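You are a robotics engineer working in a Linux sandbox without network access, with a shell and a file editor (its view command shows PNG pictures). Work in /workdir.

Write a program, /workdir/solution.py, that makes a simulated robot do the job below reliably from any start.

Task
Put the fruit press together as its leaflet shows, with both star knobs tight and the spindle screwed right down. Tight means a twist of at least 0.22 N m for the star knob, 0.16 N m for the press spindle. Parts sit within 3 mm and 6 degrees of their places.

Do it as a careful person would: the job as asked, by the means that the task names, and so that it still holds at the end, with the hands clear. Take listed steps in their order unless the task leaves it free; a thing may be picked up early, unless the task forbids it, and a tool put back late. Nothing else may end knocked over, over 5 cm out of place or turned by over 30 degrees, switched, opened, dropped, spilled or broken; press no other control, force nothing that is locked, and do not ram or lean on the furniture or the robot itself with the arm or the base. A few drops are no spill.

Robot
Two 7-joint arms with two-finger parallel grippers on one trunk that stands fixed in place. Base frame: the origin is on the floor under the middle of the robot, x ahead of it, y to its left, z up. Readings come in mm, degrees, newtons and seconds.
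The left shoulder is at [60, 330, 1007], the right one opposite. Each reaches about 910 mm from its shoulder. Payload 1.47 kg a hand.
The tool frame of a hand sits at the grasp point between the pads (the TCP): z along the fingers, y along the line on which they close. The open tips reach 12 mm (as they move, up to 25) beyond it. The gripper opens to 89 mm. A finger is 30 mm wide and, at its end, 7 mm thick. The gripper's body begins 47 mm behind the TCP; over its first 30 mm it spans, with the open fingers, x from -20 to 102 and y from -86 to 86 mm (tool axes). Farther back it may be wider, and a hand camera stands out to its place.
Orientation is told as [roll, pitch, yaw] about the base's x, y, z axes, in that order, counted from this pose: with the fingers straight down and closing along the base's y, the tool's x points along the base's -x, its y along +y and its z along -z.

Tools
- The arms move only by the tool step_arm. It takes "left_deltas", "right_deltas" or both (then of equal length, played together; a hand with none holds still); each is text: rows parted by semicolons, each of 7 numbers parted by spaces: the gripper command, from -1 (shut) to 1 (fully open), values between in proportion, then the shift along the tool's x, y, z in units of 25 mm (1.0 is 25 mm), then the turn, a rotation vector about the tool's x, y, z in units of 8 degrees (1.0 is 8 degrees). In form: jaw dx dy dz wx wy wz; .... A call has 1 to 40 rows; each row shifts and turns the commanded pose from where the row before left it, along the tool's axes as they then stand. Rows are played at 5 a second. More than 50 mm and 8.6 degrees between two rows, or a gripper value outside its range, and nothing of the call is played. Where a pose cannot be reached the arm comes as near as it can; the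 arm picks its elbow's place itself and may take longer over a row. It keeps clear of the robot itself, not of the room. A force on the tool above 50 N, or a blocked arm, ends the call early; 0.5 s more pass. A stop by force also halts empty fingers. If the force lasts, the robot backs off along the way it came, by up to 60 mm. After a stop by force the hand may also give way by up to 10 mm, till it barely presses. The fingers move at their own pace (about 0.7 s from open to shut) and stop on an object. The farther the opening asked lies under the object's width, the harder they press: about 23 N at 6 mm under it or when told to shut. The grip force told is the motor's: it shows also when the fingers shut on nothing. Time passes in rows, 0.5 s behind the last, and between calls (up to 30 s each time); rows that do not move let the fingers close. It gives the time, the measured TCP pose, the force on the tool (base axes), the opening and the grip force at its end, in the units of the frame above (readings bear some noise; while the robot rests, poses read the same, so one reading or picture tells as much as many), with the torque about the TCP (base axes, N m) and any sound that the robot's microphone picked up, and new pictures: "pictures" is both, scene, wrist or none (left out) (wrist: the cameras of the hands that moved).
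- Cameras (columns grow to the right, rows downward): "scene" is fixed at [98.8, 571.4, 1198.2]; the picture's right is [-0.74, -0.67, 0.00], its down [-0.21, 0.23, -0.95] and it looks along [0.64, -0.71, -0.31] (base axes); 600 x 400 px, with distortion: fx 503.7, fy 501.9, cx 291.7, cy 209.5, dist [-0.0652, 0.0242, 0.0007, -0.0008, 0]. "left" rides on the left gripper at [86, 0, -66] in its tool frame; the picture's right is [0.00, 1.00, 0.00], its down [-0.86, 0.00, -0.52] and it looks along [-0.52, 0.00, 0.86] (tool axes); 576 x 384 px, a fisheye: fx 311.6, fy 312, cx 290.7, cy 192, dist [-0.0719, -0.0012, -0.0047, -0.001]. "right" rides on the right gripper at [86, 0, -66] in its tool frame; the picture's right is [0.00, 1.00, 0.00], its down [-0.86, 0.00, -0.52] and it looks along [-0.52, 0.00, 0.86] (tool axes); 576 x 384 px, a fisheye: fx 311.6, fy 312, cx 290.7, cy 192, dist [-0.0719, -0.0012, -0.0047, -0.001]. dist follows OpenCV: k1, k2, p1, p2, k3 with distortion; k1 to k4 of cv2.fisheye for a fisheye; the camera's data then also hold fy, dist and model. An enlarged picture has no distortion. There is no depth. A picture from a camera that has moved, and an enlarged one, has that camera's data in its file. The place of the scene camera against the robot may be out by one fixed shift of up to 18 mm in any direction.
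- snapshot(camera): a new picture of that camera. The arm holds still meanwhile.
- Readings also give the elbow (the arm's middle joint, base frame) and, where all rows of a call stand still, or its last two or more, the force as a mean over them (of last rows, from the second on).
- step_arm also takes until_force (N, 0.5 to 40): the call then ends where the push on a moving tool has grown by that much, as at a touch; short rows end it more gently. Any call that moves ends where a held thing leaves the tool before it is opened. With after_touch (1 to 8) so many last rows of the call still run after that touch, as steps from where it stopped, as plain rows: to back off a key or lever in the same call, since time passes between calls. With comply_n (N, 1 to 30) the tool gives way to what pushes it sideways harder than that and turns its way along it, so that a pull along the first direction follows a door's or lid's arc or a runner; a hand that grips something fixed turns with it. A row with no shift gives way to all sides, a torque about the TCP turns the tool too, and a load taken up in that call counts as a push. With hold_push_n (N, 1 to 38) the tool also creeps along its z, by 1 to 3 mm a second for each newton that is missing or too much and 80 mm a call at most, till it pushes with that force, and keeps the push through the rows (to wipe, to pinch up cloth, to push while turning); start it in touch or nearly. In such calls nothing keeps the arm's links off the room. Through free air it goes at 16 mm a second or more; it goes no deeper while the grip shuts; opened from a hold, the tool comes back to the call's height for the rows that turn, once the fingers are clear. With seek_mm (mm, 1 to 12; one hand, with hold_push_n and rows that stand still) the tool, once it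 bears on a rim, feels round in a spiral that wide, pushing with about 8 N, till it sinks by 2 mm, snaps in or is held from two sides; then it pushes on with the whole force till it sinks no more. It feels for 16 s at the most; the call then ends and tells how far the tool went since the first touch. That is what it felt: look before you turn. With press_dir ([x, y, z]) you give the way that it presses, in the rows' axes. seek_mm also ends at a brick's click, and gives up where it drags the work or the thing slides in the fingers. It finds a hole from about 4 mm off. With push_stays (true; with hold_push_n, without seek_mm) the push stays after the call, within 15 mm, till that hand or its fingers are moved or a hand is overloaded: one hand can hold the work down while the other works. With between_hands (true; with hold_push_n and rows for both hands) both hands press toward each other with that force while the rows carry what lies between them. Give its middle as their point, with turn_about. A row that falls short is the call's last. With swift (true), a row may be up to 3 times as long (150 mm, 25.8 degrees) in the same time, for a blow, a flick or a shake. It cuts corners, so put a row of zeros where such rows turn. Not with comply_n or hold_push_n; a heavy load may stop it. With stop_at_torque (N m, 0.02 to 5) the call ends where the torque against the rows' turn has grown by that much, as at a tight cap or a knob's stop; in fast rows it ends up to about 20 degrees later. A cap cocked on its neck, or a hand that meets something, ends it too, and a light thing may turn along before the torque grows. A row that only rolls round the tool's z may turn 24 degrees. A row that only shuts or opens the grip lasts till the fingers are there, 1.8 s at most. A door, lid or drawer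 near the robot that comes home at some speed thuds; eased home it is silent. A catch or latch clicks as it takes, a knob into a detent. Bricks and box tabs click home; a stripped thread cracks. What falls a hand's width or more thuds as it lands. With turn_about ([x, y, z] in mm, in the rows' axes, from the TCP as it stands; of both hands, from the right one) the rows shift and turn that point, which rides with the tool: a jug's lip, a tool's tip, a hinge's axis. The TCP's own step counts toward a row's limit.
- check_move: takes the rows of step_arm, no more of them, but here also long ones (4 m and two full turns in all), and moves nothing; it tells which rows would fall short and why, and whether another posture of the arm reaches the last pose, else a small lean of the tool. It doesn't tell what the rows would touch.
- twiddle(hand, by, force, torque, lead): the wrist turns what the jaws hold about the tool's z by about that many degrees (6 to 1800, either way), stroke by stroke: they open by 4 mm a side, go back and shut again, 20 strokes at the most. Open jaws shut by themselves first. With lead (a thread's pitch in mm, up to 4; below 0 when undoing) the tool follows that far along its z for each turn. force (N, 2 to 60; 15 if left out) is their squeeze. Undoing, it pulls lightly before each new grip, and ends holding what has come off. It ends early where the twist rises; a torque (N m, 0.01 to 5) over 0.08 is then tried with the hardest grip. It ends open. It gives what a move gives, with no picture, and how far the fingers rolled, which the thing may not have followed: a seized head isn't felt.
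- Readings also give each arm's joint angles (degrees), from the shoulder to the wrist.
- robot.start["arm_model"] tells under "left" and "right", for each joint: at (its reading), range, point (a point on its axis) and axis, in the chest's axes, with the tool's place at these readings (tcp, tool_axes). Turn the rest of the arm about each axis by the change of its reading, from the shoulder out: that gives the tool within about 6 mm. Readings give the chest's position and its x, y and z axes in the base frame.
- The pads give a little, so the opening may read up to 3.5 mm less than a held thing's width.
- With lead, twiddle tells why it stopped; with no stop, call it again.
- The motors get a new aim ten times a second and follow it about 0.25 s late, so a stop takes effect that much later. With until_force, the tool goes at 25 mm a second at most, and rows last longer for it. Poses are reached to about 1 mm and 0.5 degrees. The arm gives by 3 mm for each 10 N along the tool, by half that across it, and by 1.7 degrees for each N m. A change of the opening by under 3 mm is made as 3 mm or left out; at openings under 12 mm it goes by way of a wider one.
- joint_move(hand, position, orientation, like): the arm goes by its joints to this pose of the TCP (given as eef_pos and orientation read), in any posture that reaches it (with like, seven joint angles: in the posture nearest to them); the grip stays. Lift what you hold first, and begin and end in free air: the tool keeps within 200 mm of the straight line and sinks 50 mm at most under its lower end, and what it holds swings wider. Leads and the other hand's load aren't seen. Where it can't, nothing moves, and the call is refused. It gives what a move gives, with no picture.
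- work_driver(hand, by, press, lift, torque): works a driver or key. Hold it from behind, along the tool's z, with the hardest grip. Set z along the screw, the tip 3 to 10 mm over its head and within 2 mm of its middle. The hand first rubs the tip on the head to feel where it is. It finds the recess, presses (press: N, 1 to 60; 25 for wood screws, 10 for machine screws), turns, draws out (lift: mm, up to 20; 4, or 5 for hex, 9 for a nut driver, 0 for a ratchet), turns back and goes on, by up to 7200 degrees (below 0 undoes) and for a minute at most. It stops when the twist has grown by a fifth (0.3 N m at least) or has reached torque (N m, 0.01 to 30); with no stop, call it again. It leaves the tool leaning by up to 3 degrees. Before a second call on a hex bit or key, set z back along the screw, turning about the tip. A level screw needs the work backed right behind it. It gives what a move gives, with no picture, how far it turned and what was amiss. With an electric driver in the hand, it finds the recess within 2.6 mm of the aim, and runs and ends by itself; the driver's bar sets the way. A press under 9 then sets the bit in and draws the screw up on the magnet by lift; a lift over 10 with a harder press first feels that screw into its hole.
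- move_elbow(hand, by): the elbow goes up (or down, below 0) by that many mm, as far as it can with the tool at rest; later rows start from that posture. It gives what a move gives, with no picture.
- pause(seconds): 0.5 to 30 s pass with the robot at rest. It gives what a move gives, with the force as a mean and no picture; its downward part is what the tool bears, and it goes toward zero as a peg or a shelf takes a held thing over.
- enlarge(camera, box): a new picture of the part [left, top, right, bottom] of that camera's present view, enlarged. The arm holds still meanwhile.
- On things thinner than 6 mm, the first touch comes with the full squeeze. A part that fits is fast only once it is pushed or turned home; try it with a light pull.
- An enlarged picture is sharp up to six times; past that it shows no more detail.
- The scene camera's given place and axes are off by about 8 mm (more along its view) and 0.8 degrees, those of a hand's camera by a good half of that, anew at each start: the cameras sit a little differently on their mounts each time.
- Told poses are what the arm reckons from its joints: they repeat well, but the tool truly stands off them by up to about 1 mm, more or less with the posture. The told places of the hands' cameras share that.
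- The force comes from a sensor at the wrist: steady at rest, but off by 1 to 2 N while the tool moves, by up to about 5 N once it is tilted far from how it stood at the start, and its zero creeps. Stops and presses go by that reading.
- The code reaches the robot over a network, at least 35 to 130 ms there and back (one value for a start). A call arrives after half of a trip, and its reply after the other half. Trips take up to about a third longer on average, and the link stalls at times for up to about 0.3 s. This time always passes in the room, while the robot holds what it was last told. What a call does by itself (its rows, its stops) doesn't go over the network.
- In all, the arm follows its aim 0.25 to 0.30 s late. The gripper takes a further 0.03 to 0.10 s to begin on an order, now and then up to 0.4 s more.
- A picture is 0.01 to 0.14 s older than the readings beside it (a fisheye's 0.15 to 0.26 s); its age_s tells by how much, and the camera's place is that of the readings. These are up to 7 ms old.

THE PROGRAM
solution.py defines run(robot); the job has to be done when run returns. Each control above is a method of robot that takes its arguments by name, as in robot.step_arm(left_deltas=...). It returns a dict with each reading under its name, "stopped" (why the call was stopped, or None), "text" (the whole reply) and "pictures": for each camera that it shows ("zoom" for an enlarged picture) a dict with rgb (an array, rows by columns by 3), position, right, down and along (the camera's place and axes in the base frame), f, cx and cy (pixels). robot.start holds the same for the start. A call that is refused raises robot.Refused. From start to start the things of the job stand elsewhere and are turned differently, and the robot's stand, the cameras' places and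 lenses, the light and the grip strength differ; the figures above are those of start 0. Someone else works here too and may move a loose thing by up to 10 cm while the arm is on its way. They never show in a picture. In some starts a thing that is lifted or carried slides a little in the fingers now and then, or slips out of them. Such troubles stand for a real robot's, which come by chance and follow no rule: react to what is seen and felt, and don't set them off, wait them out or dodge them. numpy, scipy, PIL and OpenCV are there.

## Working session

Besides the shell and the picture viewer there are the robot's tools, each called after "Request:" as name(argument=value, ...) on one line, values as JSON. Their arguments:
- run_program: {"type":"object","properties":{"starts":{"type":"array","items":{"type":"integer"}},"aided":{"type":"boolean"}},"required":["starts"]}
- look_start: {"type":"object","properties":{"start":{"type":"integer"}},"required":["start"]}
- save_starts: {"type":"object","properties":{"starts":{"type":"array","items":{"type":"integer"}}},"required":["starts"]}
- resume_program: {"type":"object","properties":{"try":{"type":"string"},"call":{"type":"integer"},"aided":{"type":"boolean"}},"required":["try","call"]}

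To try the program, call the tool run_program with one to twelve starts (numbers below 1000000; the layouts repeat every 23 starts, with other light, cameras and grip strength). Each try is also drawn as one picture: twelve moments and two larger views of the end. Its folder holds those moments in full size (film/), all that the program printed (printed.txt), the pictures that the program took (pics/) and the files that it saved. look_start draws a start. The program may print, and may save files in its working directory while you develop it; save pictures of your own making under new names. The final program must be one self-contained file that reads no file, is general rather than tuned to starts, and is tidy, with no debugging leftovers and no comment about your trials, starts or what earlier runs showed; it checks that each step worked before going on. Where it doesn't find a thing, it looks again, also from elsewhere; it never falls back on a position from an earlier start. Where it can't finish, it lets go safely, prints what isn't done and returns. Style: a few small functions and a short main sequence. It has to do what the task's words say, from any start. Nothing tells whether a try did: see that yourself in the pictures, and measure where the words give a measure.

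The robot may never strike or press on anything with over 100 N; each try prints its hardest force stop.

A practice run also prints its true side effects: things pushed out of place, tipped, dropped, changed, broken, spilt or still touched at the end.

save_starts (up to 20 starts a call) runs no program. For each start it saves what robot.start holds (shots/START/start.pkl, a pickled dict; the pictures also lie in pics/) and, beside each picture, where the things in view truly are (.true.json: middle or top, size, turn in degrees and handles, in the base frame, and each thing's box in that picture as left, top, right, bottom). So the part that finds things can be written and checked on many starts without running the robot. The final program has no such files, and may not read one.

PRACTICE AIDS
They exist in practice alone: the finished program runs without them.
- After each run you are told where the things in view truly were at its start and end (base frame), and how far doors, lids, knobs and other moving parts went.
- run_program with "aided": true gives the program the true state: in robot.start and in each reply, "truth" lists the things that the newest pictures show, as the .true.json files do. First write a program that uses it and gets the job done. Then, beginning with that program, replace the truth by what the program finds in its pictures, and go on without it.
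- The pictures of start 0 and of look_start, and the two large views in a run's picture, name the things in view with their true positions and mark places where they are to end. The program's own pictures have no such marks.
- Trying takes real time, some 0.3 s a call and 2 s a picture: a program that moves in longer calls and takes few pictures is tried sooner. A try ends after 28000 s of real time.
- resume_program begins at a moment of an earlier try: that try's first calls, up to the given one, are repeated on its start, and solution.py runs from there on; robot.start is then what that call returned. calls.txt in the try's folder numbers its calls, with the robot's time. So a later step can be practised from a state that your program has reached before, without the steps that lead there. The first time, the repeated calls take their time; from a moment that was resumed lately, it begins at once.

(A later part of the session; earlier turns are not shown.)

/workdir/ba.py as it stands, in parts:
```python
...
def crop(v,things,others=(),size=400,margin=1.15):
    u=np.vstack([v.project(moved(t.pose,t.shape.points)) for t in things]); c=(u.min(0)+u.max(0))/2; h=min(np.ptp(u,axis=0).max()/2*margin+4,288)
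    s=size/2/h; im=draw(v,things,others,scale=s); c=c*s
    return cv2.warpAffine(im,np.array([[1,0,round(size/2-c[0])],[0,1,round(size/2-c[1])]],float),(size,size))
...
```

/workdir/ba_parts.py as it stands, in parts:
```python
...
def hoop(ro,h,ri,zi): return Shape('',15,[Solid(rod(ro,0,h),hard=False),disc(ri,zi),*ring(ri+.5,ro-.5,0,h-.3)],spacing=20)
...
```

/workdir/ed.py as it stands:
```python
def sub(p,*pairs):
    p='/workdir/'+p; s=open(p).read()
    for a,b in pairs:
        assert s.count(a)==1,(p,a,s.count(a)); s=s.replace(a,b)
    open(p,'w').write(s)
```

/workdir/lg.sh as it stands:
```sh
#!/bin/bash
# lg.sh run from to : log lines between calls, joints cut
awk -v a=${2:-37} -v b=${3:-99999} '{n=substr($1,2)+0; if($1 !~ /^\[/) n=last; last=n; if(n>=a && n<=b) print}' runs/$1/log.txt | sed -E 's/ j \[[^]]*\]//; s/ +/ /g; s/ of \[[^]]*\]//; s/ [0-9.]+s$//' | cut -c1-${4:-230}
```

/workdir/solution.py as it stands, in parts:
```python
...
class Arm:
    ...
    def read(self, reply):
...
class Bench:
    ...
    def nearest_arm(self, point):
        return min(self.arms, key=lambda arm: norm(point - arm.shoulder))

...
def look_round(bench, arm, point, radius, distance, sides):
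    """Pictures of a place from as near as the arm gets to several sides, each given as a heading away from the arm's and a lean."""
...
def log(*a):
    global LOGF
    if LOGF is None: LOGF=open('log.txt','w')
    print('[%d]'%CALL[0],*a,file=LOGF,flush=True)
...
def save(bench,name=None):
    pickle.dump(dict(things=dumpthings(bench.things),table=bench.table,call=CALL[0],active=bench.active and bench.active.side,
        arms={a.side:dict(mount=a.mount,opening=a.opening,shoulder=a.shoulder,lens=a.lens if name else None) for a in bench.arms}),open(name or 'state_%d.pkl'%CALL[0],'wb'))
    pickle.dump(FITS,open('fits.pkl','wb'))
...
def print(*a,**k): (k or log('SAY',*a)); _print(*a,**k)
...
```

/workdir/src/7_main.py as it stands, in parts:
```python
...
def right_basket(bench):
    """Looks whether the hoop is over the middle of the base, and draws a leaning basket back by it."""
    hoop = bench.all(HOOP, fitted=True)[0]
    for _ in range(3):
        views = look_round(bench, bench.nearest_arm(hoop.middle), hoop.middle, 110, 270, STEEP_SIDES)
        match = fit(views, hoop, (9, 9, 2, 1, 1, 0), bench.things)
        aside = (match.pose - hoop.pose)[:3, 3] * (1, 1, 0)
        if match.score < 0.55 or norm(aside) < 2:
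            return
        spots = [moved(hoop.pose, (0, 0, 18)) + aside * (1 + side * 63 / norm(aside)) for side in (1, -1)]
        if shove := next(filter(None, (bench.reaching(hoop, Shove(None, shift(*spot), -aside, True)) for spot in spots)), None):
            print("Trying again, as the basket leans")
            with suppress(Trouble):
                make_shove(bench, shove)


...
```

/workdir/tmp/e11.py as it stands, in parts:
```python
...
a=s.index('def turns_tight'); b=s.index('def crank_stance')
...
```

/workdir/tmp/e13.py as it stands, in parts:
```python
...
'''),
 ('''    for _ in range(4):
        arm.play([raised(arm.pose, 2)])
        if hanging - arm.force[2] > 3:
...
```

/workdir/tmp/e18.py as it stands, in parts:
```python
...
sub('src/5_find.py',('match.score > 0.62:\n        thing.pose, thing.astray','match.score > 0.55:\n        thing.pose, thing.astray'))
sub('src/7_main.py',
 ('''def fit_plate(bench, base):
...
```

```bash
cd /workdir; ./lg.sh 033_start48 260 999 190 | grep -vE "truth-fit|fit stave|RING" | cut -c1-190 | grep -E "fit |TRUE|SAY|SEARCH|hold_push|until_force|NO SHOVE|END|Error|TAKE"
```

```text
[261] fit hoop pics 261 1 at [725.8 -100.0 855.6] step [0.3 0.2 1.4 -0.0 0.1 0.0] score 0.85 share 0.85
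[261] fit hoop pics 261 1 at [725.8 -100.0 855.6] step [0.3 0.3 1.4 -0.1 0.0 0.0] score 0.85 share 0.85
[267] fit pressing plate pics 263 3 at [725.8 -100.3 782.0] step [-3.0 -0.4 -5.4 0.4 -4.6 0.0] score 0.44 share 0.92
[267] SEARCH_AT empty False
[269] r t533 8 {'until_force': 3} [731.2 -35.6 899.1] [-0.2 20.0 -156.2] F [0.3 0.1 0.6] T [-0.03 0.09 0.00] w 0.0 stopped in row 8 (right hand): the force on the tool changed by as much as 
[270] r t534 2 {'hold_push_n': 4} [732.0 -28.7 898.7] [-0.1 20.3 -156.2] F [0.5 -0.7 4.2] T [-0.05 0.08 0.01] w 0.0
[272] TRUE leaned [(' hoop', [726.0, -96.0, 862.0], 0), ('plate', [884.0, 251.0, 782.0], 0)]
[278] fit hoop pics 274 3 at [726.3 -95.3 855.9] step [0.9 5.0 1.7 -0.2 0.3 0.0] score 0.88 share 0.91
[278] SAY Trying again, as the basket leans
[280] r t549 8 {'until_force': 3} [741.5 -30.9 899.2] [-0.1 20.2 -156.2] F [0.0 -0.1 0.5] T [0.02 0.04 0.00] w 0.0 stopped in row 8 (right hand): the force on the tool changed by as much as 
[281] r t550 1 {'hold_push_n': 4} [741.0 -36.1 899.5] [-0.1 20.4 -156.2] F [0.3 0.6 2.5] T [-0.04 0.07 -0.03] w 0.0
[288] fit hoop pics 284 3 at [728.3 -99.4 855.7] step [2.8 0.9 1.4 -0.0 0.2 0.0] score 0.83 share 0.91
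[288] SAY Trying again, as the basket leans
[290] r t565 8 {'until_force': 3} [794.0 -78.4 898.8] [0.1 19.9 -161.3] F [0.4 0.0 0.7] T [-0.01 0.11 0.00] w 0.0 stopped in row 8 (right hand): the force on the tool changed by as much as w
[291] r t566 1 {'hold_push_n': 4} [791.1 -78.9 898.8] [0.1 20.1 -161.3] F [1.1 0.8 3.6] T [-0.03 0.08 -0.02] w 0.0
[298] fit hoop pics 294 3 at [726.8 -99.7 855.4] step [1.3 0.5 1.2 -0.0 -0.2 0.0] score 0.78 share 0.91
[298] TAKE pressing plate l g4 w32 take (874 251 825) lean30 h1 c9.8 | put (717 -95 871) lean30 h-30 c1.1 gap0 
[302] fit pressing plate pics 302 1 at [884.0 250.5 741.2] step [-0.6 -0.8 0.0 0.0 0.0 0.0] score 0.87 share 0.91
[304] l t589 6 {'until_force': 6} [874.3 250.4 825.2] [-0.2 29.8 -179.1] F [0.4 -0.5 -0.9] T [0.08 -0.03 0.05] w 47.9
[308] fit pressing plate pics 308 1 at [726.6 -101.4 892.7] step [1.1 -0.0 0.2 -0.1 0.0 -0.1] score 0.87 share 0.88
[309] fit base pics 309 1 at [725.6 -100.9 741.2] step [0.1 -0.6 0.0 0.0 0.0 -0.1] score 0.79 share 0.57
[311] l t604 6 {'until_force': 4} [716.2 -95.3 947.0] [-0.3 29.7 149.9] F [0.5 0.1 -2.4] T [-0.02 0.02 -0.01] w 31.7
[312] l t606 3 {'until_force': 4} [716.0 -95.4 939.1] [-0.3 29.7 149.9] F [0.6 -0.2 -2.2] T [0.03 0.03 -0.01] w 31.7
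[313] l t611 24 {'until_force': 5} [716.4 -95.6 870.1] [-0.2 29.8 149.9] F [1.1 -0.2 1.1] T [-0.06 0.01 -0.02] w 31.7
[318] fit pressing plate pics 318 1 at [725.3 -101.3 790.6] step [-0.0 -1.5 3.4 0.6 0.2 0.0] score 0.69 share 0.90
[318] fit pressing plate pics 318 1 at [724.9 -102.0 787.6] step [-0.3 -1.7 0.4 -0.1 0.4 0.0] score 0.75 share 0.91
[326] fit hoop pics 322 3 at [727.1 -99.9 855.7] step [1.6 0.4 1.5 -0.1 0.1 0.0] score 0.89 share 0.91
[327] TRUE plate in [(' hoop', [726.0, -100.0, 862.0], 0), ('plate', [724.0, -101.0, 828.0], 0)]
[329] r t639 8 {'until_force': 3} [794.1 -98.4 898.7] [0.0 20.2 -162.3] F [0.2 0.5 0.8] T [-0.08 0.04 -0.03] w 0.0 stopped in row 8 (right hand): the force on the tool changed by as much as 
[330] r t640 1 {'hold_push_n': 4} [799.6 -98.7 898.8] [-0.1 20.1 -162.4] F [-0.3 0.4 2.5] T [-0.10 0.15 -0.02] w 0.0
[332] TRUE leaned [(' hoop', [728.0, -102.0, 862.0], 0), ('plate', [724.0, -101.0, 828.0], 0)]
[338] fit hoop pics 334 3 at [728.2 -101.4 856.0] step [2.7 -1.2 1.7 0.0 -0.0 0.0] score 0.85 share 0.91
[338] SAY Trying again, as the basket leans
[340] r t655 8 {'until_force': 3} [792.2 -124.9 898.9] [-0.1 20.2 -164.3] F [0.1 0.3 0.4] T [-0.05 0.06 -0.02] w 0.0 stopped in row 8 (right hand): the force on the tool changed by as much a
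[341] r t656 1 {'hold_push_n': 4} [790.1 -124.0 899.1] [0.0 20.4 -164.3] F [1.0 0.1 2.9] T [-0.03 0.05 -0.01] w 0.0
[348] fit hoop pics 344 3 at [726.7 -101.7 855.8] step [1.2 -1.4 1.5 0.0 -0.1 0.0] score 0.87 share 0.91
[349] TRUE righted [(' hoop', [726.0, -102.0, 862.0], 0), ('plate', [724.0, -101.0, 828.0], 0)]
[351] r t670 8 {'until_force': 3} [686.0 -142.0 899.0] [-0.3 20.0 -163.4] F [0.6 0.3 0.9] T [-0.03 0.12 0.00] w 0.0 stopped in row 8 (right hand): the force on the tool changed by as much as
[352] r t671 1 {'hold_push_n': 4} [683.5 -145.4 899.1] [-0.3 20.1 -163.3] F [0.7 0.8 1.5] T [-0.03 0.04 -0.02] w 0.0
[354] TRUE leaned [(' hoop', [727.0, -103.0, 862.0], 0), ('plate', [724.0, -101.0, 828.0], 0)]
[360] fit hoop pics 356 3 at [727.1 -102.7 855.8] step [1.7 -2.5 1.5 -0.0 0.2 0.0] score 0.90 share 0.91
[360] SAY Trying again, as the basket leans
[362] r t686 8 {'until_force': 3} [767.8 -153.6 898.8] [0.0 19.8 -166.1] F [-0.1 0.2 0.3] T [-0.05 0.02 -0.02] w 0.0 stopped in row 8 (right hand): the force on the tool changed by as much a
[363] r t687 1 {'hold_push_n': 4} [766.6 -151.3 899.2] [0.0 20.0 -166.1] F [0.6 -0.5 2.8] T [-0.02 0.07 0.00] w 0.0
[370] fit hoop pics 366 3 at [725.4 -102.6 855.6] step [-0.0 -2.4 1.3 0.0 0.2 0.0] score 0.90 share 0.91
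[370] SAY Trying again, as the basket leans
[372] r t702 8 {'until_force': 3} [735.0 -162.6 897.0] [-0.1 8.2 -166.0] F [0.1 0.5 0.5] T [-0.06 0.05 -0.01] w 0.0 stopped in row 8 (right hand): the force on the tool changed by as much as
[373] r t703 1 {'hold_push_n': 4} [735.0 -160.7 897.1] [0.0 8.3 -165.9] F [-0.3 0.0 2.7] T [-0.09 0.07 0.00] w 0.0
[380] fit hoop pics 376 3 at [724.4 -101.8 855.7] step [-1.1 -1.5 1.4 0.0 -0.1 0.0] score 0.91 share 0.91
[381] TRUE righted [(' hoop', [724.0, -102.0, 862.0], 0), ('plate', [724.0, -101.0, 828.0], 0)]
[387] fit pressing plate pics 383 3 at [724.0 -101.9 783.0] step [-1.3 -1.5 -4.2 -0.2 0.1 0.0] score 0.66 share 0.92
[387] SEARCH_AT True [724.0 -101.9 783.0]
[389] END real 512 rss 229 cpu 32
```

```bash
cd /workdir && export OMP_NUM_THREADS=1 OPENBLAS_NUM_THREADS=1 && python - <<'EOF'
from ed import sub
sub('src/7_main.py',('''    for _ in range(3):
        views = look_round(bench, bench.nearest_arm(hoop.middle)''','''    for _ in range(4):
        views = look_round(bench, bench.nearest_arm(hoop.middle)'''))
EOF
echo '{}' > tmp/cfg.json; python build.py spy full drop; timeout 240 python smoke.py 3 0.03 2>&1 | tail -8 | cut -c1-200; python build.py; python -m pyflakes solution.py 2>&1 | head; wc -l solution.py; grep -c "log(" solution.py; cp solution.py tmp/solution_034.py; rm -rf tmp/src_034; cp -r src tmp/src_034
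```

```text
Trying again, as the stave slipped out of the fingers
smoke end: calls 478 robot time 1006
python3.13: No module named pyflakes
1762 solution.py
1
```

```bash
cd /workdir && grep -n "log(" solution.py; grep -nE "open\(|pickle|json|truth" solution.py | head; python - <<'EOF'
import ast,builtins
src=open('solution.py').read(); t=ast.parse(src)
defined={n.id for n in ast.walk(t) if isinstance(n,ast.Name) and isinstance(n.ctx,ast.Store)}|{n.name for n in ast.walk(t) if isinstance(n,(ast.FunctionDef,ast.ClassDef))}|{a.arg for n in ast.walk(t) if isinstance(n,ast.arguments) for a in n.args+n.kwonlyargs+[x for x in (n.vararg,n.kwarg) if x]}|{(a.asname or a.name).split('.')[0] for n in ast.walk(t) if isinstance(n,(ast.Import,ast.ImportFrom)) for a in n.names}|{n.name for n in ast.walk(t) if isinstance(n,ast.ExceptHandler)}
used={n.id for n in ast.walk(t) if isinstance(n,ast.Name) and isinstance(n.ctx,ast.Load)}|{n.attr for n in ast.walk(t) if isinstance(n,ast.Attribute)}
print('undefined',{n.id for n in ast.walk(t) if isinstance(n,ast.Name)}-defined-set(dir(builtins)))
print('unused',[n.name for n in ast.walk(t) if isinstance(n,ast.FunctionDef) and n.name not in used])
EOF
```

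```text
581:        logs = np.log(cv2.GaussianBlur(self.rgb.astype(np.float32), (0, 0), 0.8) + 4)
undefined set()
unused ['run', '__init__', '__init__', '__init__', '__init__', '__init__', '__init__', '__init__']
```

Request:
run_program(starts=[69,70,73,74,75,78,79,80,83,84,86,100], aided=false)

```text
start 69: the program ran to its end; ended at 1497 s after 679 calls; force stops 0; side effects: none; picture: runs/034_start69/film.png
truly, at the start (base frame, mm): basket stave middle [634.0, 200.0, 796.0], turned -90.0 degrees; basket stave middle [634.0, 162.0, 796.0], turned -90.0 degrees; basket stave middle [634.0, 124.0, 796.0], turned -90.0 degrees; basket stave middle [634.0, 86.0, 796.0], turned -90.0 degrees; basket stave middle [634.0, 48.0, 796.0], turned -90.0 degrees; basket stave middle [634.0, 10.0, 796.0], turned -90.0 degrees; basket stave middle [706.0, 200.0, 796.0], turned -90.0 degrees; basket stave middle [706.0, 162.0, 796.0], turned -90.0 degrees; basket stave middle [706.0, 124.0, 796.0], turned -90.0 degrees; basket stave middle [706.0, 86.0, 796.0], turned -90.0 degrees; basket stave middle [706.0, 48.0, 796.0], turned -90.0 degrees; basket stave middle [706.0, 10.0, 796.0], turned -90.0 degrees; basket hoop middle [765.0, -576.0, 749.0], turned 96.0 degrees; pressing plate middle [857.0, 110.0, 782.0], turned -90.0 degrees; press crossbeam middle [540.0, -156.0, 754.0], turned 87.0 degrees; spacer sleeve middle [614.0, -167.0, 770.0], turned 116.0 degrees
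truly, at the end (base frame, mm): basket stave middle [725.0, -140.0, 817.0], turned -180.0 degrees; basket stave middle [673.0, -231.0, 817.0], turned 120.0 degrees; basket stave middle [695.0, -252.0, 817.0], turned 150.0 degrees; basket stave middle [725.0, -260.0, 817.0], turned 180.0 degrees; basket stave middle [777.0, -230.0, 817.0], turned -120.0 degrees; basket stave middle [755.0, -252.0, 817.0], turned -150.0 degrees; basket stave middle [665.0, -200.0, 817.0], turned 90.0 degrees; basket stave middle [673.0, -170.0, 817.0], turned -120.0 degrees; basket stave middle [695.0, -148.0, 817.0], turned -149.0 degrees; basket stave middle [776.0, -171.0, 817.0], turned -60.0 degrees; basket stave middle [755.0, -149.0, 817.0], turned -31.0 degrees; basket stave middle [785.0, -200.0, 817.0], turned -90.0 degrees; basket hoop middle [725.0, -200.0, 862.0], turned 133.0 degrees; pressing plate middle [723.0, -200.0, 828.0], turned -126.0 degrees; press crossbeam middle [726.0, -200.0, 914.0], turned 90.0 degrees; spacer sleeve middle [726.0, -318.0, 870.0], turned 117.0 degrees
Trying again, as the stave hangs askew
Trying again, as the stave had to be shoved into the open
Trying again, as the pressing plate is not where it was

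start 70: the program ran to its end; ended at 1211 s after 589 calls; force stops 0; side effects: none; picture: runs/034_start70/film.png
truly, at the start (base frame, mm): basket stave middle [634.0, 300.0, 796.0], turned -90.0 degrees; basket stave middle [634.0, 262.0, 796.0], turned -90.0 degrees; basket stave middle [634.0, 224.0, 796.0], turned -90.0 degrees; basket stave middle [634.0, 186.0, 796.0], turned -90.0 degrees; basket stave middle [634.0, 148.0, 796.0], turned -90.0 degrees; basket stave middle [634.0, 110.0, 796.0], turned -90.0 degrees; basket stave middle [706.0, 300.0, 796.0], turned -90.0 degrees; basket stave middle [706.0, 262.0, 796.0], turned -90.0 degrees; basket stave middle [706.0, 224.0, 796.0], turned -90.0 degrees; basket stave middle [706.0, 186.0, 796.0], turned -90.0 degrees; basket stave middle [706.0, 148.0, 796.0], turned -90.0 degrees; basket stave middle [706.0, 110.0, 796.0], turned -90.0 degrees; basket hoop middle [804.0, -349.0, 749.0], turned 16.0 degrees; pressing plate middle [908.0, 213.0, 782.0], turned -119.0 degrees; press crossbeam middle [562.0, -51.0, 754.0], turned -95.0 degrees; spacer sleeve middle [598.0, 395.0, 770.0], turned 135.0 degrees
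truly, at the end (base frame, mm): basket stave middle [665.0, -100.0, 817.0], turned -90.0 degrees; basket stave middle [673.0, -130.0, 817.0], turned 120.0 degrees; basket stave middle [694.0, -152.0, 817.0], turned 150.0 degrees; basket stave middle [725.0, -161.0, 817.0], turned -180.0 degrees; basket stave middle [777.0, -130.0, 817.0], turned -121.0 degrees; basket stave middle [755.0, -153.0, 817.0], turned -149.0 degrees; basket stave middle [725.0, -41.0, 817.0], turned 0.0 degrees; basket stave middle [694.0, -49.0, 817.0], turned 31.0 degrees; basket stave middle [673.0, -70.0, 817.0], turned -120.0 degrees; basket stave middle [777.0, -70.0, 817.0], turned -60.0 degrees; basket stave middle [755.0, -49.0, 817.0], turned -30.0 degrees; basket stave middle [785.0, -100.0, 817.0], turned -90.0 degrees; basket hoop middle [725.0, -101.0, 862.0], turned 38.0 degrees; pressing plate middle [724.0, -100.0, 828.0], turned -118.0 degrees; press crossbeam middle [726.0, -100.0, 914.0], turned -90.0 degrees; spacer sleeve middle [724.0, 18.0, 870.0], turned 31.0 degrees

start 73: the program ran to its end; ended at 3868 s after 1540 calls; force stops 0; side effects: none; picture: runs/034_start73/film.png
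truly, at the start (base frame, mm): basket stave middle [634.0, 350.0, 796.0], turned -90.0 degrees; basket stave middle [634.0, 312.0, 796.0], turned -90.0 degrees; basket stave middle [634.0, 274.0, 796.0], turned -90.0 degrees; basket stave middle [634.0, 236.0, 796.0], turned -90.0 degrees; basket stave middle [634.0, 198.0, 796.0], turned -90.0 degrees; basket stave middle [634.0, 160.0, 796.0], turned -90.0 degrees; basket stave middle [706.0, 350.0, 796.0], turned -90.0 degrees; basket stave middle [706.0, 312.0, 796.0], turned -90.0 degrees; basket stave middle [706.0, 274.0, 796.0], turned -90.0 degrees; basket stave middle [706.0, 236.0, 796.0], turned -90.0 degrees; basket stave middle [706.0, 198.0, 796.0], turned -90.0 degrees; basket stave middle [706.0, 160.0, 796.0], turned -90.0 degrees; basket hoop middle [759.0, -331.0, 749.0], turned 90.0 degrees; pressing plate middle [942.0, 234.0, 782.0], turned 14.0 degrees; press crossbeam middle [569.0, 16.0, 754.0], turned -94.0 degrees; spacer sleeve middle [839.0, 155.0, 770.0], turned 68.0 degrees
truly, at the end (base frame, mm): basket stave middle [693.0, 5.0, 817.0], turned -150.0 degrees; basket stave middle [673.0, -80.0, 817.0], turned -59.0 degrees; basket stave middle [695.0, -102.0, 817.0], turned 151.0 degrees; basket stave middle [726.0, -110.0, 817.0], turned -180.0 degrees; basket stave middle [777.0, -80.0, 817.0], turned -120.0 degrees; basket stave middle [785.0, -50.0, 817.0], turned -90.0 degrees; basket stave middle [725.0, 10.0, 817.0], turned -178.0 degrees; basket stave middle [605.0, -35.0, 745.0], turned 2.0 degrees; basket stave middle [675.0, 195.0, 751.0], turned -1.0 degrees; basket stave middle [777.0, -20.0, 817.0], turned 120.0 degrees; basket stave middle [755.0, 1.0, 817.0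], turned -30.0 degrees; basket stave middle [755.0, -103.0, 817.0], turned -150.0 degrees; basket hoop middle [759.0, -331.0, 749.0], turned 90.0 degrees; pressing plate middle [942.0, 234.0, 782.0], turned 14.0 degrees; press crossbeam middle [554.0, 126.0, 759.0], turned -48.0 degrees; spacer sleeve middle [839.0, 155.0, 770.0], turned 68.0 degrees
Trying again, as the stave slipped out of the fingers
Trying again, as the stave slipped out of the fingers
Trying again, as the stave slipped out of the fingers
Trying again, as the stave had to be shoved into the open
Trying again, as the stave slipped out of the fingers
Trying again, as the stave does not go in
Trying again, as the stave is not where it was
Trying again, as the stave slipped out of the fingers
Trying again, as the stave slipped out of the fingers
Not done: staves, hoop, pressing plate, sleeves, crossbeam, star knobs, spindle; the staves do not stay in their sockets.

start 74: the program ran to its end; ended at 1226 s after 566 calls; force stops 0; side effects: none; picture: runs/034_start74/film.png
truly, at the start (base frame, mm): basket stave middle [634.0, 200.0, 796.0], turned -90.0 degrees; basket stave middle [634.0, 162.0, 796.0], turned -90.0 degrees; basket stave middle [634.0, 124.0, 796.0], turned -90.0 degrees; basket stave middle [634.0, 86.0, 796.0], turned -90.0 degrees; basket stave middle [634.0, 48.0, 796.0], turned -90.0 degrees; basket stave middle [634.0, 10.0, 796.0], turned -90.0 degrees; basket stave middle [706.0, 200.0, 796.0], turned -90.0 degrees; basket stave middle [706.0, 162.0, 796.0], turned -90.0 degrees; basket stave middle [706.0, 124.0, 796.0], turned -90.0 degrees; basket stave middle [706.0, 86.0, 796.0], turned -90.0 degrees; basket stave middle [706.0,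 48.0, 796.0], turned -90.0 degrees; basket stave middle [706.0, 10.0, 796.0], turned -90.0 degrees; basket hoop middle [814.0, -456.0, 749.0], turned 159.0 degrees; pressing plate middle [559.0, 158.0, 782.0], turned 1.0 degrees; press crossbeam middle [562.0, -266.0, 754.0], turned -90.0 degrees; spacer sleeve middle [769.0, -1.0, 770.0], turned 56.0 degrees
truly, at the end (base frame, mm): basket stave middle [725.0, -140.0, 817.0], turned -180.0 degrees; basket stave middle [673.0, -230.0, 817.0], turned 120.0 degrees; basket stave middle [695.0, -253.0, 817.0], turned 150.0 degrees; basket stave middle [725.0, -260.0, 817.0], turned 180.0 degrees; basket stave middle [777.0, -231.0, 817.0], turned -120.0 degrees; basket stave middle [755.0, -252.0, 817.0], turned -150.0 degrees; basket stave middle [665.0, -200.0, 817.0], turned 90.0 degrees; basket stave middle [673.0, -170.0, 817.0], turned -119.0 degrees; basket stave middle [695.0, -149.0, 817.0], turned -151.0 degrees; basket stave middle [777.0, -170.0, 817.0], turned -60.0 degrees; basket stave middle [755.0, -149.0, 817.0], turned -30.0 degrees; basket stave middle [785.0, -200.0, 817.0], turned -90.0 degrees; basket hoop middle [725.0, -200.0, 862.0], turned -99.0 degrees; pressing plate middle [725.0, -198.0, 828.0], turned -45.0 degrees; press crossbeam middle [725.0, -201.0, 914.0], turned -90.0 degrees; spacer sleeve middle [725.0, -318.0, 870.0], turned 39.0 degrees

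start 75: the program ran to its end; ended at 1295 s after 632 calls; force stops 0; side effects: none; picture: runs/034_start75/film.png
truly, at the start (base frame, mm): basket stave middle [634.0, 300.0, 796.0], turned -90.0 degrees; basket stave middle [634.0, 262.0, 796.0], turned -90.0 degrees; basket stave middle [634.0, 224.0, 796.0], turned -90.0 degrees; basket stave middle [634.0, 186.0, 796.0], turned -90.0 degrees; basket stave middle [634.0, 148.0, 796.0], turned -90.0 degrees; basket stave middle [634.0, 110.0, 796.0], turned -90.0 degrees; basket stave middle [706.0, 300.0, 796.0], turned -90.0 degrees; basket stave middle [706.0, 262.0, 796.0], turned -90.0 degrees; basket stave middle [706.0, 224.0, 796.0], turned -90.0 degrees; basket stave middle [706.0, 186.0, 796.0], turned -90.0 degrees; basket stave middle [706.0, 148.0, 796.0], turned -90.0 degrees; basket stave middle [706.0, 110.0, 796.0], turned -90.0 degrees; basket hoop middle [826.0, -373.0, 749.0], turned 92.0 degrees; pressing plate middle [841.0, 192.0, 782.0], turned 172.0 degrees; press crossbeam middle [580.0, -88.0, 754.0], turned -89.0 degrees; spacer sleeve middle [504.0, -33.0, 770.0], turned 27.0 degrees
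truly, at the end (base frame, mm): basket stave middle [665.0, -100.0, 817.0], turned -90.0 degrees; basket stave middle [673.0, -130.0, 817.0], turned 120.0 degrees; basket stave middle [695.0, -151.0, 817.0], turned 150.0 degrees; basket stave middle [725.0, -160.0, 817.0], turned 180.0 degrees; basket stave middle [777.0, -130.0, 817.0], turned -120.0 degrees; basket stave middle [755.0, -151.0, 817.0], turned -150.0 degrees; basket stave middle [725.0, -40.0, 817.0], turned 0.0 degrees; basket stave middle [695.0, -49.0, 817.0], turned 30.0 degrees; basket stave middle [673.0, -70.0, 817.0], turned -120.0 degrees; basket stave middle [777.0, -70.0, 817.0], turned -60.0 degrees; basket stave middle [755.0, -48.0, 817.0], turned -30.0 degrees; basket stave middle [785.0, -100.0, 817.0], turned -90.0 degrees; basket hoop middle [725.0, -100.0, 862.0], turned 131.0 degrees; pressing plate middle [724.0, -100.0, 828.0], turned 175.0 degrees; press crossbeam middle [726.0, -99.0, 914.0], turned -90.0 degrees; spacer sleeve middle [725.0, -218.0, 870.0], turned -21.0 degrees
Trying again, as the hoop was missed

start 78: the program ran to its end; ended at 1264 s after 612 calls; force stops 0; side effects: none; picture: runs/034_start78/film.png
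truly, at the start (base frame, mm): basket stave middle [634.0, 350.0, 796.0], turned -90.0 degrees; basket stave middle [634.0, 312.0, 796.0], turned -90.0 degrees; basket stave middle [634.0, 274.0, 796.0], turned -90.0 degrees; basket stave middle [634.0, 236.0, 796.0], turned -90.0 degrees; basket stave middle [634.0, 198.0, 796.0], turned -90.0 degrees; basket stave middle [634.0, 160.0, 796.0], turned -90.0 degrees; basket stave middle [706.0, 350.0, 796.0], turned -90.0 degrees; basket stave middle [706.0, 312.0, 796.0], turned -90.0 degrees; basket stave middle [706.0, 274.0, 796.0], turned -90.0 degrees; basket stave middle [706.0, 236.0, 796.0], turned -90.0 degrees; basket stave middle [706.0, 198.0, 796.0], turned -90.0 degrees; basket stave middle [706.0, 160.0, 796.0], turned -90.0 degrees; basket hoop middle [785.0, -322.0, 749.0], turned 180.0 degrees; pressing plate middle [905.0, 213.0, 782.0], turned 15.0 degrees; press crossbeam middle [569.0, -104.0, 754.0], turned 99.0 degrees; spacer sleeve middle [537.0, 412.0, 770.0], turned 108.0 degrees
truly, at the end (base frame, mm): basket stave middle [665.0, -50.0, 817.0], turned 90.0 degrees; basket stave middle [694.0, 2.0, 817.0], turned -150.0 degrees; basket stave middle [696.0, -102.0, 817.0], turned 150.0 degrees; basket stave middle [724.0, -110.0, 817.0], turned 179.0 degrees; basket stave middle [777.0, -80.0, 817.0], turned -120.0 degrees; basket stave middle [785.0, -50.0, 817.0], turned -90.0 degrees; basket stave middle [673.0, -20.0, 817.0], turned -120.0 degrees; basket stave middle [725.0, 10.0, 817.0], turned 180.0 degrees; basket stave middle [673.0, -80.0, 817.0], turned 120.0 degrees; basket stave middle [777.0, -20.0, 817.0], turned 120.0 degrees; basket stave middle [755.0, 3.0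, 817.0], turned -30.0 degrees; basket stave middle [755.0, -102.0, 817.0], turned -150.0 degrees; basket hoop middle [725.0, -50.0, 862.0], turned -176.0 degrees; pressing plate middle [724.0, -49.0, 828.0], turned 29.0 degrees; press crossbeam middle [725.0, -51.0, 914.0], turned 90.0 degrees; spacer sleeve middle [725.0, 69.0, 870.0], turned 134.0 degrees

start 79: the program ran to its end; ended at 1571 s after 813 calls; force stops 0; side effects: none; picture: runs/034_start79/film.png
truly, at the start (base frame, mm): basket stave middle [634.0, 400.0, 796.0], turned -90.0 degrees; basket stave middle [634.0, 362.0, 796.0], turned -90.0 degrees; basket stave middle [634.0, 324.0, 796.0], turned -90.0 degrees; basket stave middle [634.0, 286.0, 796.0], turned -90.0 degrees; basket stave middle [634.0, 248.0, 796.0], turned -90.0 degrees; basket stave middle [634.0, 210.0, 796.0], turned -90.0 degrees; basket stave middle [706.0, 400.0, 796.0], turned -90.0 degrees; basket stave middle [706.0, 362.0, 796.0], turned -90.0 degrees; basket stave middle [706.0, 324.0, 796.0], turned -90.0 degrees; basket stave middle [706.0, 286.0, 796.0], turned -90.0 degrees; basket stave middle [706.0, 248.0, 796.0], turned -90.0 degrees; basket stave middle [706.0, 210.0, 796.0], turned -90.0 degrees; basket hoop middle [909.0, -349.0, 749.0], turned 62.0 degrees; pressing plate middle [882.0, 362.0, 782.0], turned -61.0 degrees; press crossbeam middle [556.0, -21.0, 754.0], turned 89.0 degrees; spacer sleeve middle [557.0, 311.0, 770.0], turned -84.0 degrees
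truly, at the end (base frame, mm): basket stave middle [665.0, 0.0, 817.0], turned 90.0 degrees; basket stave middle [695.0, 51.0, 817.0], turned -150.0 degrees; basket stave middle [673.0, -30.0, 817.0], turned 120.0 degrees; basket stave middle [694.0, -52.0, 817.0], turned 149.0 degrees; basket stave middle [777.0, -30.0, 817.0], turned -120.0 degrees; basket stave middle [785.0, -1.0, 817.0], turned -90.0 degrees; basket stave middle [673.0, 29.0, 817.0], turned -121.0 degrees; basket stave middle [725.0, 59.0, 817.0], turned 180.0 degrees; basket stave middle [777.0, 29.0, 817.0], turned 121.0 degrees; basket stave middle [725.0, -60.0, 817.0], turned -179.0 degrees; basket stave middle [755.0, 52.0, 817.0], turned -30.0 degrees; basket stave middle [755.0, -53.0, 817.0], turned -150.0 degrees; basket hoop middle [726.0, 0.0, 862.0], turned 81.0 degrees; pressing plate middle [726.0, 0.0, 828.0], turned -66.0 degrees; press crossbeam middle [724.0, -1.0, 914.0], turned 90.0 degrees; spacer sleeve middle [724.0, -119.0, 870.0], turned -94.0 degrees
Trying again, as the spindle slipped out of the fingers

start 80: the program ran to its end; ended at 1464 s after 687 calls; force stops 0; side effects: none; picture: runs/034_start80/film.png
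truly, at the start (base frame, mm): basket stave middle [634.0, 300.0, 796.0], turned -90.0 degrees; basket stave middle [634.0, 262.0, 796.0], turned -90.0 degrees; basket stave middle [634.0, 224.0, 796.0], turned -90.0 degrees; basket stave middle [634.0, 186.0, 796.0], turned -90.0 degrees; basket stave middle [634.0, 148.0, 796.0], turned -90.0 degrees; basket stave middle [634.0, 110.0, 796.0], turned -90.0 degrees; basket stave middle [706.0, 300.0, 796.0], turned -90.0 degrees; basket stave middle [706.0, 262.0, 796.0], turned -90.0 degrees; basket stave middle [706.0, 224.0, 796.0], turned -90.0 degrees; basket stave middle [706.0, 186.0, 796.0], turned -90.0 degrees; basket stave middle [706.0, 148.0, 796.0], turned -90.0 degrees; basket stave middle [706.0, 110.0, 796.0], turned -90.0 degrees; basket hoop middle [798.0, -390.0, 749.0], turned -105.0 degrees; pressing plate middle [829.0, 248.0, 782.0], turned 62.0 degrees; press crossbeam middle [564.0, -103.0, 754.0], turned -89.0 degrees; spacer sleeve middle [614.0, -46.0, 770.0], turned -92.0 degrees
truly, at the end (base frame, mm): basket stave middle [665.0, -100.0, 817.0], turned -90.0 degrees; basket stave middle [673.0, -130.0, 817.0], turned 120.0 degrees; basket stave middle [695.0, -152.0, 817.0], turned 151.0 degrees; basket stave middle [726.0, -160.0, 817.0], turned -179.0 degrees; basket stave middle [777.0, -130.0, 817.0], turned -120.0 degrees; basket stave middle [755.0, -152.0, 817.0], turned -150.0 degrees; basket stave middle [725.0, -41.0, 817.0], turned 0.0 degrees; basket stave middle [695.0, -48.0, 817.0], turned 30.0 degrees; basket stave middle [673.0, -70.0, 817.0], turned -119.0 degrees; basket stave middle [777.0, -70.0, 817.0], turned -60.0 degrees; basket stave middle [755.0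, -48.0, 817.0], turned -30.0 degrees; basket stave middle [785.0, -100.0, 817.0], turned -90.0 degrees; basket hoop middle [725.0, -99.0, 862.0], turned -88.0 degrees; pressing plate middle [724.0, -99.0, 828.0], turned 61.0 degrees; press crossbeam middle [726.0, -99.0, 914.0], turned -90.0 degrees; spacer sleeve middle [725.0, 18.0, 870.0], turned -69.0 degrees
Trying again, as the sleeve slipped out of the fingers
Trying again, as the sleeve had to be shoved into the open

start 83: the program ran to its end; ended at 1299 s after 627 calls; force stops 0; side effects: none; picture: runs/034_start83/film.png
truly, at the start (base frame, mm): basket stave middle [634.0, 400.0, 796.0], turned -90.0 degrees; basket stave middle [634.0, 362.0, 796.0], turned -90.0 degrees; basket stave middle [634.0, 324.0, 796.0], turned -90.0 degrees; basket stave middle [634.0, 286.0, 796.0], turned -90.0 degrees; basket stave middle [634.0, 248.0, 796.0], turned -90.0 degrees; basket stave middle [634.0, 210.0, 796.0], turned -90.0 degrees; basket stave middle [706.0, 400.0, 796.0], turned -90.0 degrees; basket stave middle [706.0, 362.0, 796.0], turned -90.0 degrees; basket stave middle [706.0, 324.0, 796.0], turned -90.0 degrees; basket stave middle [706.0, 286.0, 796.0], turned -90.0 degrees; basket stave middle [706.0, 248.0, 796.0], turned -90.0 degrees; basket stave middle [706.0, 210.0, 796.0], turned -90.0 degrees; basket hoop middle [783.0, -310.0, 749.0], turned 3.0 degrees; pressing plate middle [902.0, 218.0, 782.0], turned 111.0 degrees; press crossbeam middle [545.0, 27.0, 754.0], turned -92.0 degrees; spacer sleeve middle [611.0, 64.0, 770.0], turned -69.0 degrees
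truly, at the end (base frame, mm): basket stave middle [665.0, 0.0, 817.0], turned 90.0 degrees; basket stave middle [695.0, 51.0, 817.0], turned -150.0 degrees; basket stave middle [673.0, -31.0, 817.0], turned 119.0 degrees; basket stave middle [726.0, -61.0, 817.0], turned 180.0 degrees; basket stave middle [777.0, -30.0, 817.0], turned -120.0 degrees; basket stave middle [786.0, -1.0, 817.0], turned -90.0 degrees; basket stave middle [673.0, 29.0, 817.0], turned -120.0 degrees; basket stave middle [725.0, 59.0, 817.0], turned 180.0 degrees; basket stave middle [777.0, 29.0, 817.0], turned 120.0 degrees; basket stave middle [695.0, -53.0, 817.0], turned 151.0 degrees; basket stave middle [755.0, 52.0, 817.0], turned -30.0 degrees; basket stave middle [755.0, -53.0, 817.0], turned -150.0 degrees; basket hoop middle [725.0, -1.0, 862.0], turned 94.0 degrees; pressing plate middle [723.0, -2.0, 828.0], turned 129.0 degrees; press crossbeam middle [725.0, -1.0, 914.0], turned -90.0 degrees; spacer sleeve middle [725.0, -118.0, 870.0], turned -22.0 degrees
Trying again, as the stave slipped out of the fingers

start 84: the program ran to its end; ended at 1424 s after 720 calls; force stops 0; side effects: none; picture: runs/034_start84/film.png
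truly, at the start (base frame, mm): basket stave middle [634.0, 400.0, 796.0], turned -90.0 degrees; basket stave middle [634.0, 362.0, 796.0], turned -90.0 degrees; basket stave middle [634.0, 324.0, 796.0], turned -90.0 degrees; basket stave middle [634.0, 286.0, 796.0], turned -90.0 degrees; basket stave middle [634.0, 248.0, 796.0], turned -90.0 degrees; basket stave middle [634.0, 210.0, 796.0], turned -90.0 degrees; basket stave middle [706.0, 400.0, 796.0], turned -90.0 degrees; basket stave middle [706.0, 362.0, 796.0], turned -90.0 degrees; basket stave middle [706.0, 324.0, 796.0], turned -90.0 degrees; basket stave middle [706.0, 286.0, 796.0], turned -90.0 degrees; basket stave middle [706.0, 248.0, 796.0], turned -90.0 degrees; basket stave middle [706.0, 210.0, 796.0], turned -90.0 degrees; basket hoop middle [799.0, -316.0, 749.0], turned -13.0 degrees; pressing plate middle [806.0, 422.0, 782.0], turned -70.0 degrees; press crossbeam middle [550.0, 0.0, 754.0], turned -90.0 degrees; spacer sleeve middle [507.0, -107.0, 770.0], turned -92.0 degrees
truly, at the end (base frame, mm): basket stave middle [665.0, 0.0, 817.0], turned 90.0 degrees; basket stave middle [695.0, 51.0, 817.0], turned -150.0 degrees; basket stave middle [673.0, -30.0, 817.0], turned 120.0 degrees; basket stave middle [695.0, -52.0, 817.0], turned 150.0 degrees; basket stave middle [777.0, -30.0, 817.0], turned -120.0 degrees; basket stave middle [785.0, 0.0, 817.0], turned -90.0 degrees; basket stave middle [673.0, 29.0, 817.0], turned -119.0 degrees; basket stave middle [726.0, 60.0, 817.0], turned -180.0 degrees; basket stave middle [777.0, 30.0, 817.0], turned 120.0 degrees; basket stave middle [725.0, -60.0, 817.0], turned -179.0 degrees; basket stave middle [755.0, 52.0, 817.0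], turned -30.0 degrees; basket stave middle [755.0, -52.0, 817.0], turned -149.0 degrees; basket hoop middle [725.0, 0.0, 862.0], turned 97.0 degrees; pressing plate middle [724.0, 0.0, 828.0], turned -101.0 degrees; press crossbeam middle [725.0, -1.0, 914.0], turned -90.0 degrees; spacer sleeve middle [726.0, 117.0, 870.0], turned -135.0 degrees
Trying again, as the stave slipped out of the fingers

start 86: the program ran to its end; ended at 1470 s after 718 calls; force stops 0; side effects: none; picture: runs/034_start86/film.png
truly, at the start (base frame, mm): basket stave middle [634.0, 300.0, 796.0], turned -90.0 degrees; basket stave middle [634.0, 262.0, 796.0], turned -90.0 degrees; basket stave middle [634.0, 224.0, 796.0], turned -90.0 degrees; basket stave middle [634.0, 186.0, 796.0], turned -90.0 degrees; basket stave middle [634.0, 148.0, 796.0], turned -90.0 degrees; basket stave middle [634.0, 110.0, 796.0], turned -90.0 degrees; basket stave middle [706.0, 300.0, 796.0], turned -90.0 degrees; basket stave middle [706.0, 262.0, 796.0], turned -90.0 degrees; basket stave middle [706.0, 224.0, 796.0], turned -90.0 degrees; basket stave middle [706.0, 186.0, 796.0], turned -90.0 degrees; basket stave middle [706.0, 148.0, 796.0], turned -90.0 degrees; basket stave middle [706.0, 110.0, 796.0], turned -90.0 degrees; basket hoop middle [759.0, -360.0, 749.0], turned -89.0 degrees; pressing plate middle [832.0, 193.0, 782.0], turned -119.0 degrees; press crossbeam middle [562.0, -37.0, 754.0], turned -91.0 degrees; spacer sleeve middle [491.0, -13.0, 770.0], turned -81.0 degrees
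truly, at the end (base frame, mm): basket stave middle [666.0, -100.0, 817.0], turned -90.0 degrees; basket stave middle [673.0, -131.0, 817.0], turned 120.0 degrees; basket stave middle [695.0, -153.0, 817.0], turned 151.0 degrees; basket stave middle [725.0, -161.0, 817.0], turned -180.0 degrees; basket stave middle [776.0, -130.0, 817.0], turned -120.0 degrees; basket stave middle [755.0, -152.0, 817.0], turned 30.0 degrees; basket stave middle [725.0, -40.0, 817.0], turned 0.0 degrees; basket stave middle [696.0, -49.0, 817.0], turned 30.0 degrees; basket stave middle [673.0, -70.0, 817.0], turned -120.0 degrees; basket stave middle [777.0, -71.0, 817.0], turned -60.0 degrees; basket stave middle [755.0, -49.0, 817.0], turned -30.0 degrees; basket stave middle [785.0, -100.0, 817.0], turned -90.0 degrees; basket hoop middle [724.0, -100.0, 862.0], turned -84.0 degrees; pressing plate middle [725.0, -100.0, 828.0], turned -164.0 degrees; press crossbeam middle [726.0, -100.0, 914.0], turned -90.0 degrees; spacer sleeve middle [726.0, -218.0, 870.0], turned -22.0 degrees
Trying again, as the stave slipped out of the fingers
Trying again, as the basket leans
Trying again, as the basket leans
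Trying again, as the star knob slipped out of the fingers

start 100: the program ran to its end; ended at 1224 s after 615 calls; force stops 0; side effects: none; picture: runs/034_start100/film.png
truly, at the start (base frame, mm): basket stave middle [634.0, 350.0, 796.0], turned -90.0 degrees; basket stave middle [634.0, 312.0, 796.0], turned -90.0 degrees; basket stave middle [634.0, 274.0, 796.0], turned -90.0 degrees; basket stave middle [634.0, 236.0, 796.0], turned -90.0 degrees; basket stave middle [634.0, 198.0, 796.0], turned -90.0 degrees; basket stave middle [634.0, 160.0, 796.0], turned -90.0 degrees; basket stave middle [706.0, 350.0, 796.0], turned -90.0 degrees; basket stave middle [706.0, 312.0, 796.0], turned -90.0 degrees; basket stave middle [706.0, 274.0, 796.0], turned -90.0 degrees; basket stave middle [706.0, 236.0, 796.0], turned -90.0 degrees; basket stave middle [706.0, 198.0, 796.0], turned -90.0 degrees; basket stave middle [706.0, 160.0, 796.0], turned -90.0 degrees; basket hoop middle [782.0, -359.0, 749.0], turned 4.0 degrees; pressing plate middle [837.0, 311.0, 782.0], turned -149.0 degrees; press crossbeam middle [565.0, -26.0, 754.0], turned -93.0 degrees; spacer sleeve middle [506.0, -88.0, 770.0], turned 67.0 degrees
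truly, at the end (base frame, mm): basket stave middle [666.0, -51.0, 817.0], turned 91.0 degrees; basket stave middle [696.0, 2.0, 817.0], turned -150.0 degrees; basket stave middle [695.0, -103.0, 817.0], turned 150.0 degrees; basket stave middle [725.0, -110.0, 817.0], turned -180.0 degrees; basket stave middle [776.0, -80.0, 817.0], turned -120.0 degrees; basket stave middle [785.0, -51.0, 817.0], turned -91.0 degrees; basket stave middle [673.0, -21.0, 817.0], turned -120.0 degrees; basket stave middle [725.0, 10.0, 817.0], turned -180.0 degrees; basket stave middle [674.0, -80.0, 817.0], turned 120.0 degrees; basket stave middle [777.0, -20.0, 817.0], turned 121.0 degrees; basket stave middle [754.0, 2.0, 817.0], turned -30.0 degrees; basket stave middle [755.0, -102.0, 817.0], turned -150.0 degrees; basket hoop middle [725.0, -50.0, 862.0], turned 19.0 degrees; pressing plate middle [725.0, -52.0, 828.0], turned -175.0 degrees; press crossbeam middle [725.0, -50.0, 914.0], turned -90.0 degrees; spacer sleeve middle [725.0, -168.0, 870.0], turned -39.0 degrees
```

```bash
cd /workdir && cmp solution.py tmp/solution_034.py && ls runs/034_start69 runs/034_start69/film && python - <<'EOF'
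from PIL import Image, ImageDraw
import glob
S=[69,70,73,74,75,78,79,80,83,84,86,100]
W=Image.new('RGB',(4*420,3*360))
for i,s in enumerate(S):
    f=sorted(glob.glob(f'runs/034_start{s}/film/*'))[-1]
    im=Image.open(f).convert('RGB'); w,h=im.size
    im=im.crop((int(w*.36),int(h*.2),int(w*.86),int(h*.84))).resize((420,360),Image.LANCZOS)
    ImageDraw.Draw(im).text((5,5),str(s),fill='yellow'); W.paste(im,(i%4*420,i//4*360))
W.save('tmp/ends034.png'); print(f,w,h)
EOF
```

```text
runs/034_start69:
calls.txt
film
film.png
pics
printed.txt
solution.py

runs/034_start69/film:
00_0s.png
01_42s.png
02_115s.png
03_174s.png
04_252s.png
05_359s.png
06_443s.png
07_646s.png
08_896s.png
09_1108s.png
10_1297s.png
11_1497s.png
runs/034_start100/film/11_1224s.png 640 400
```

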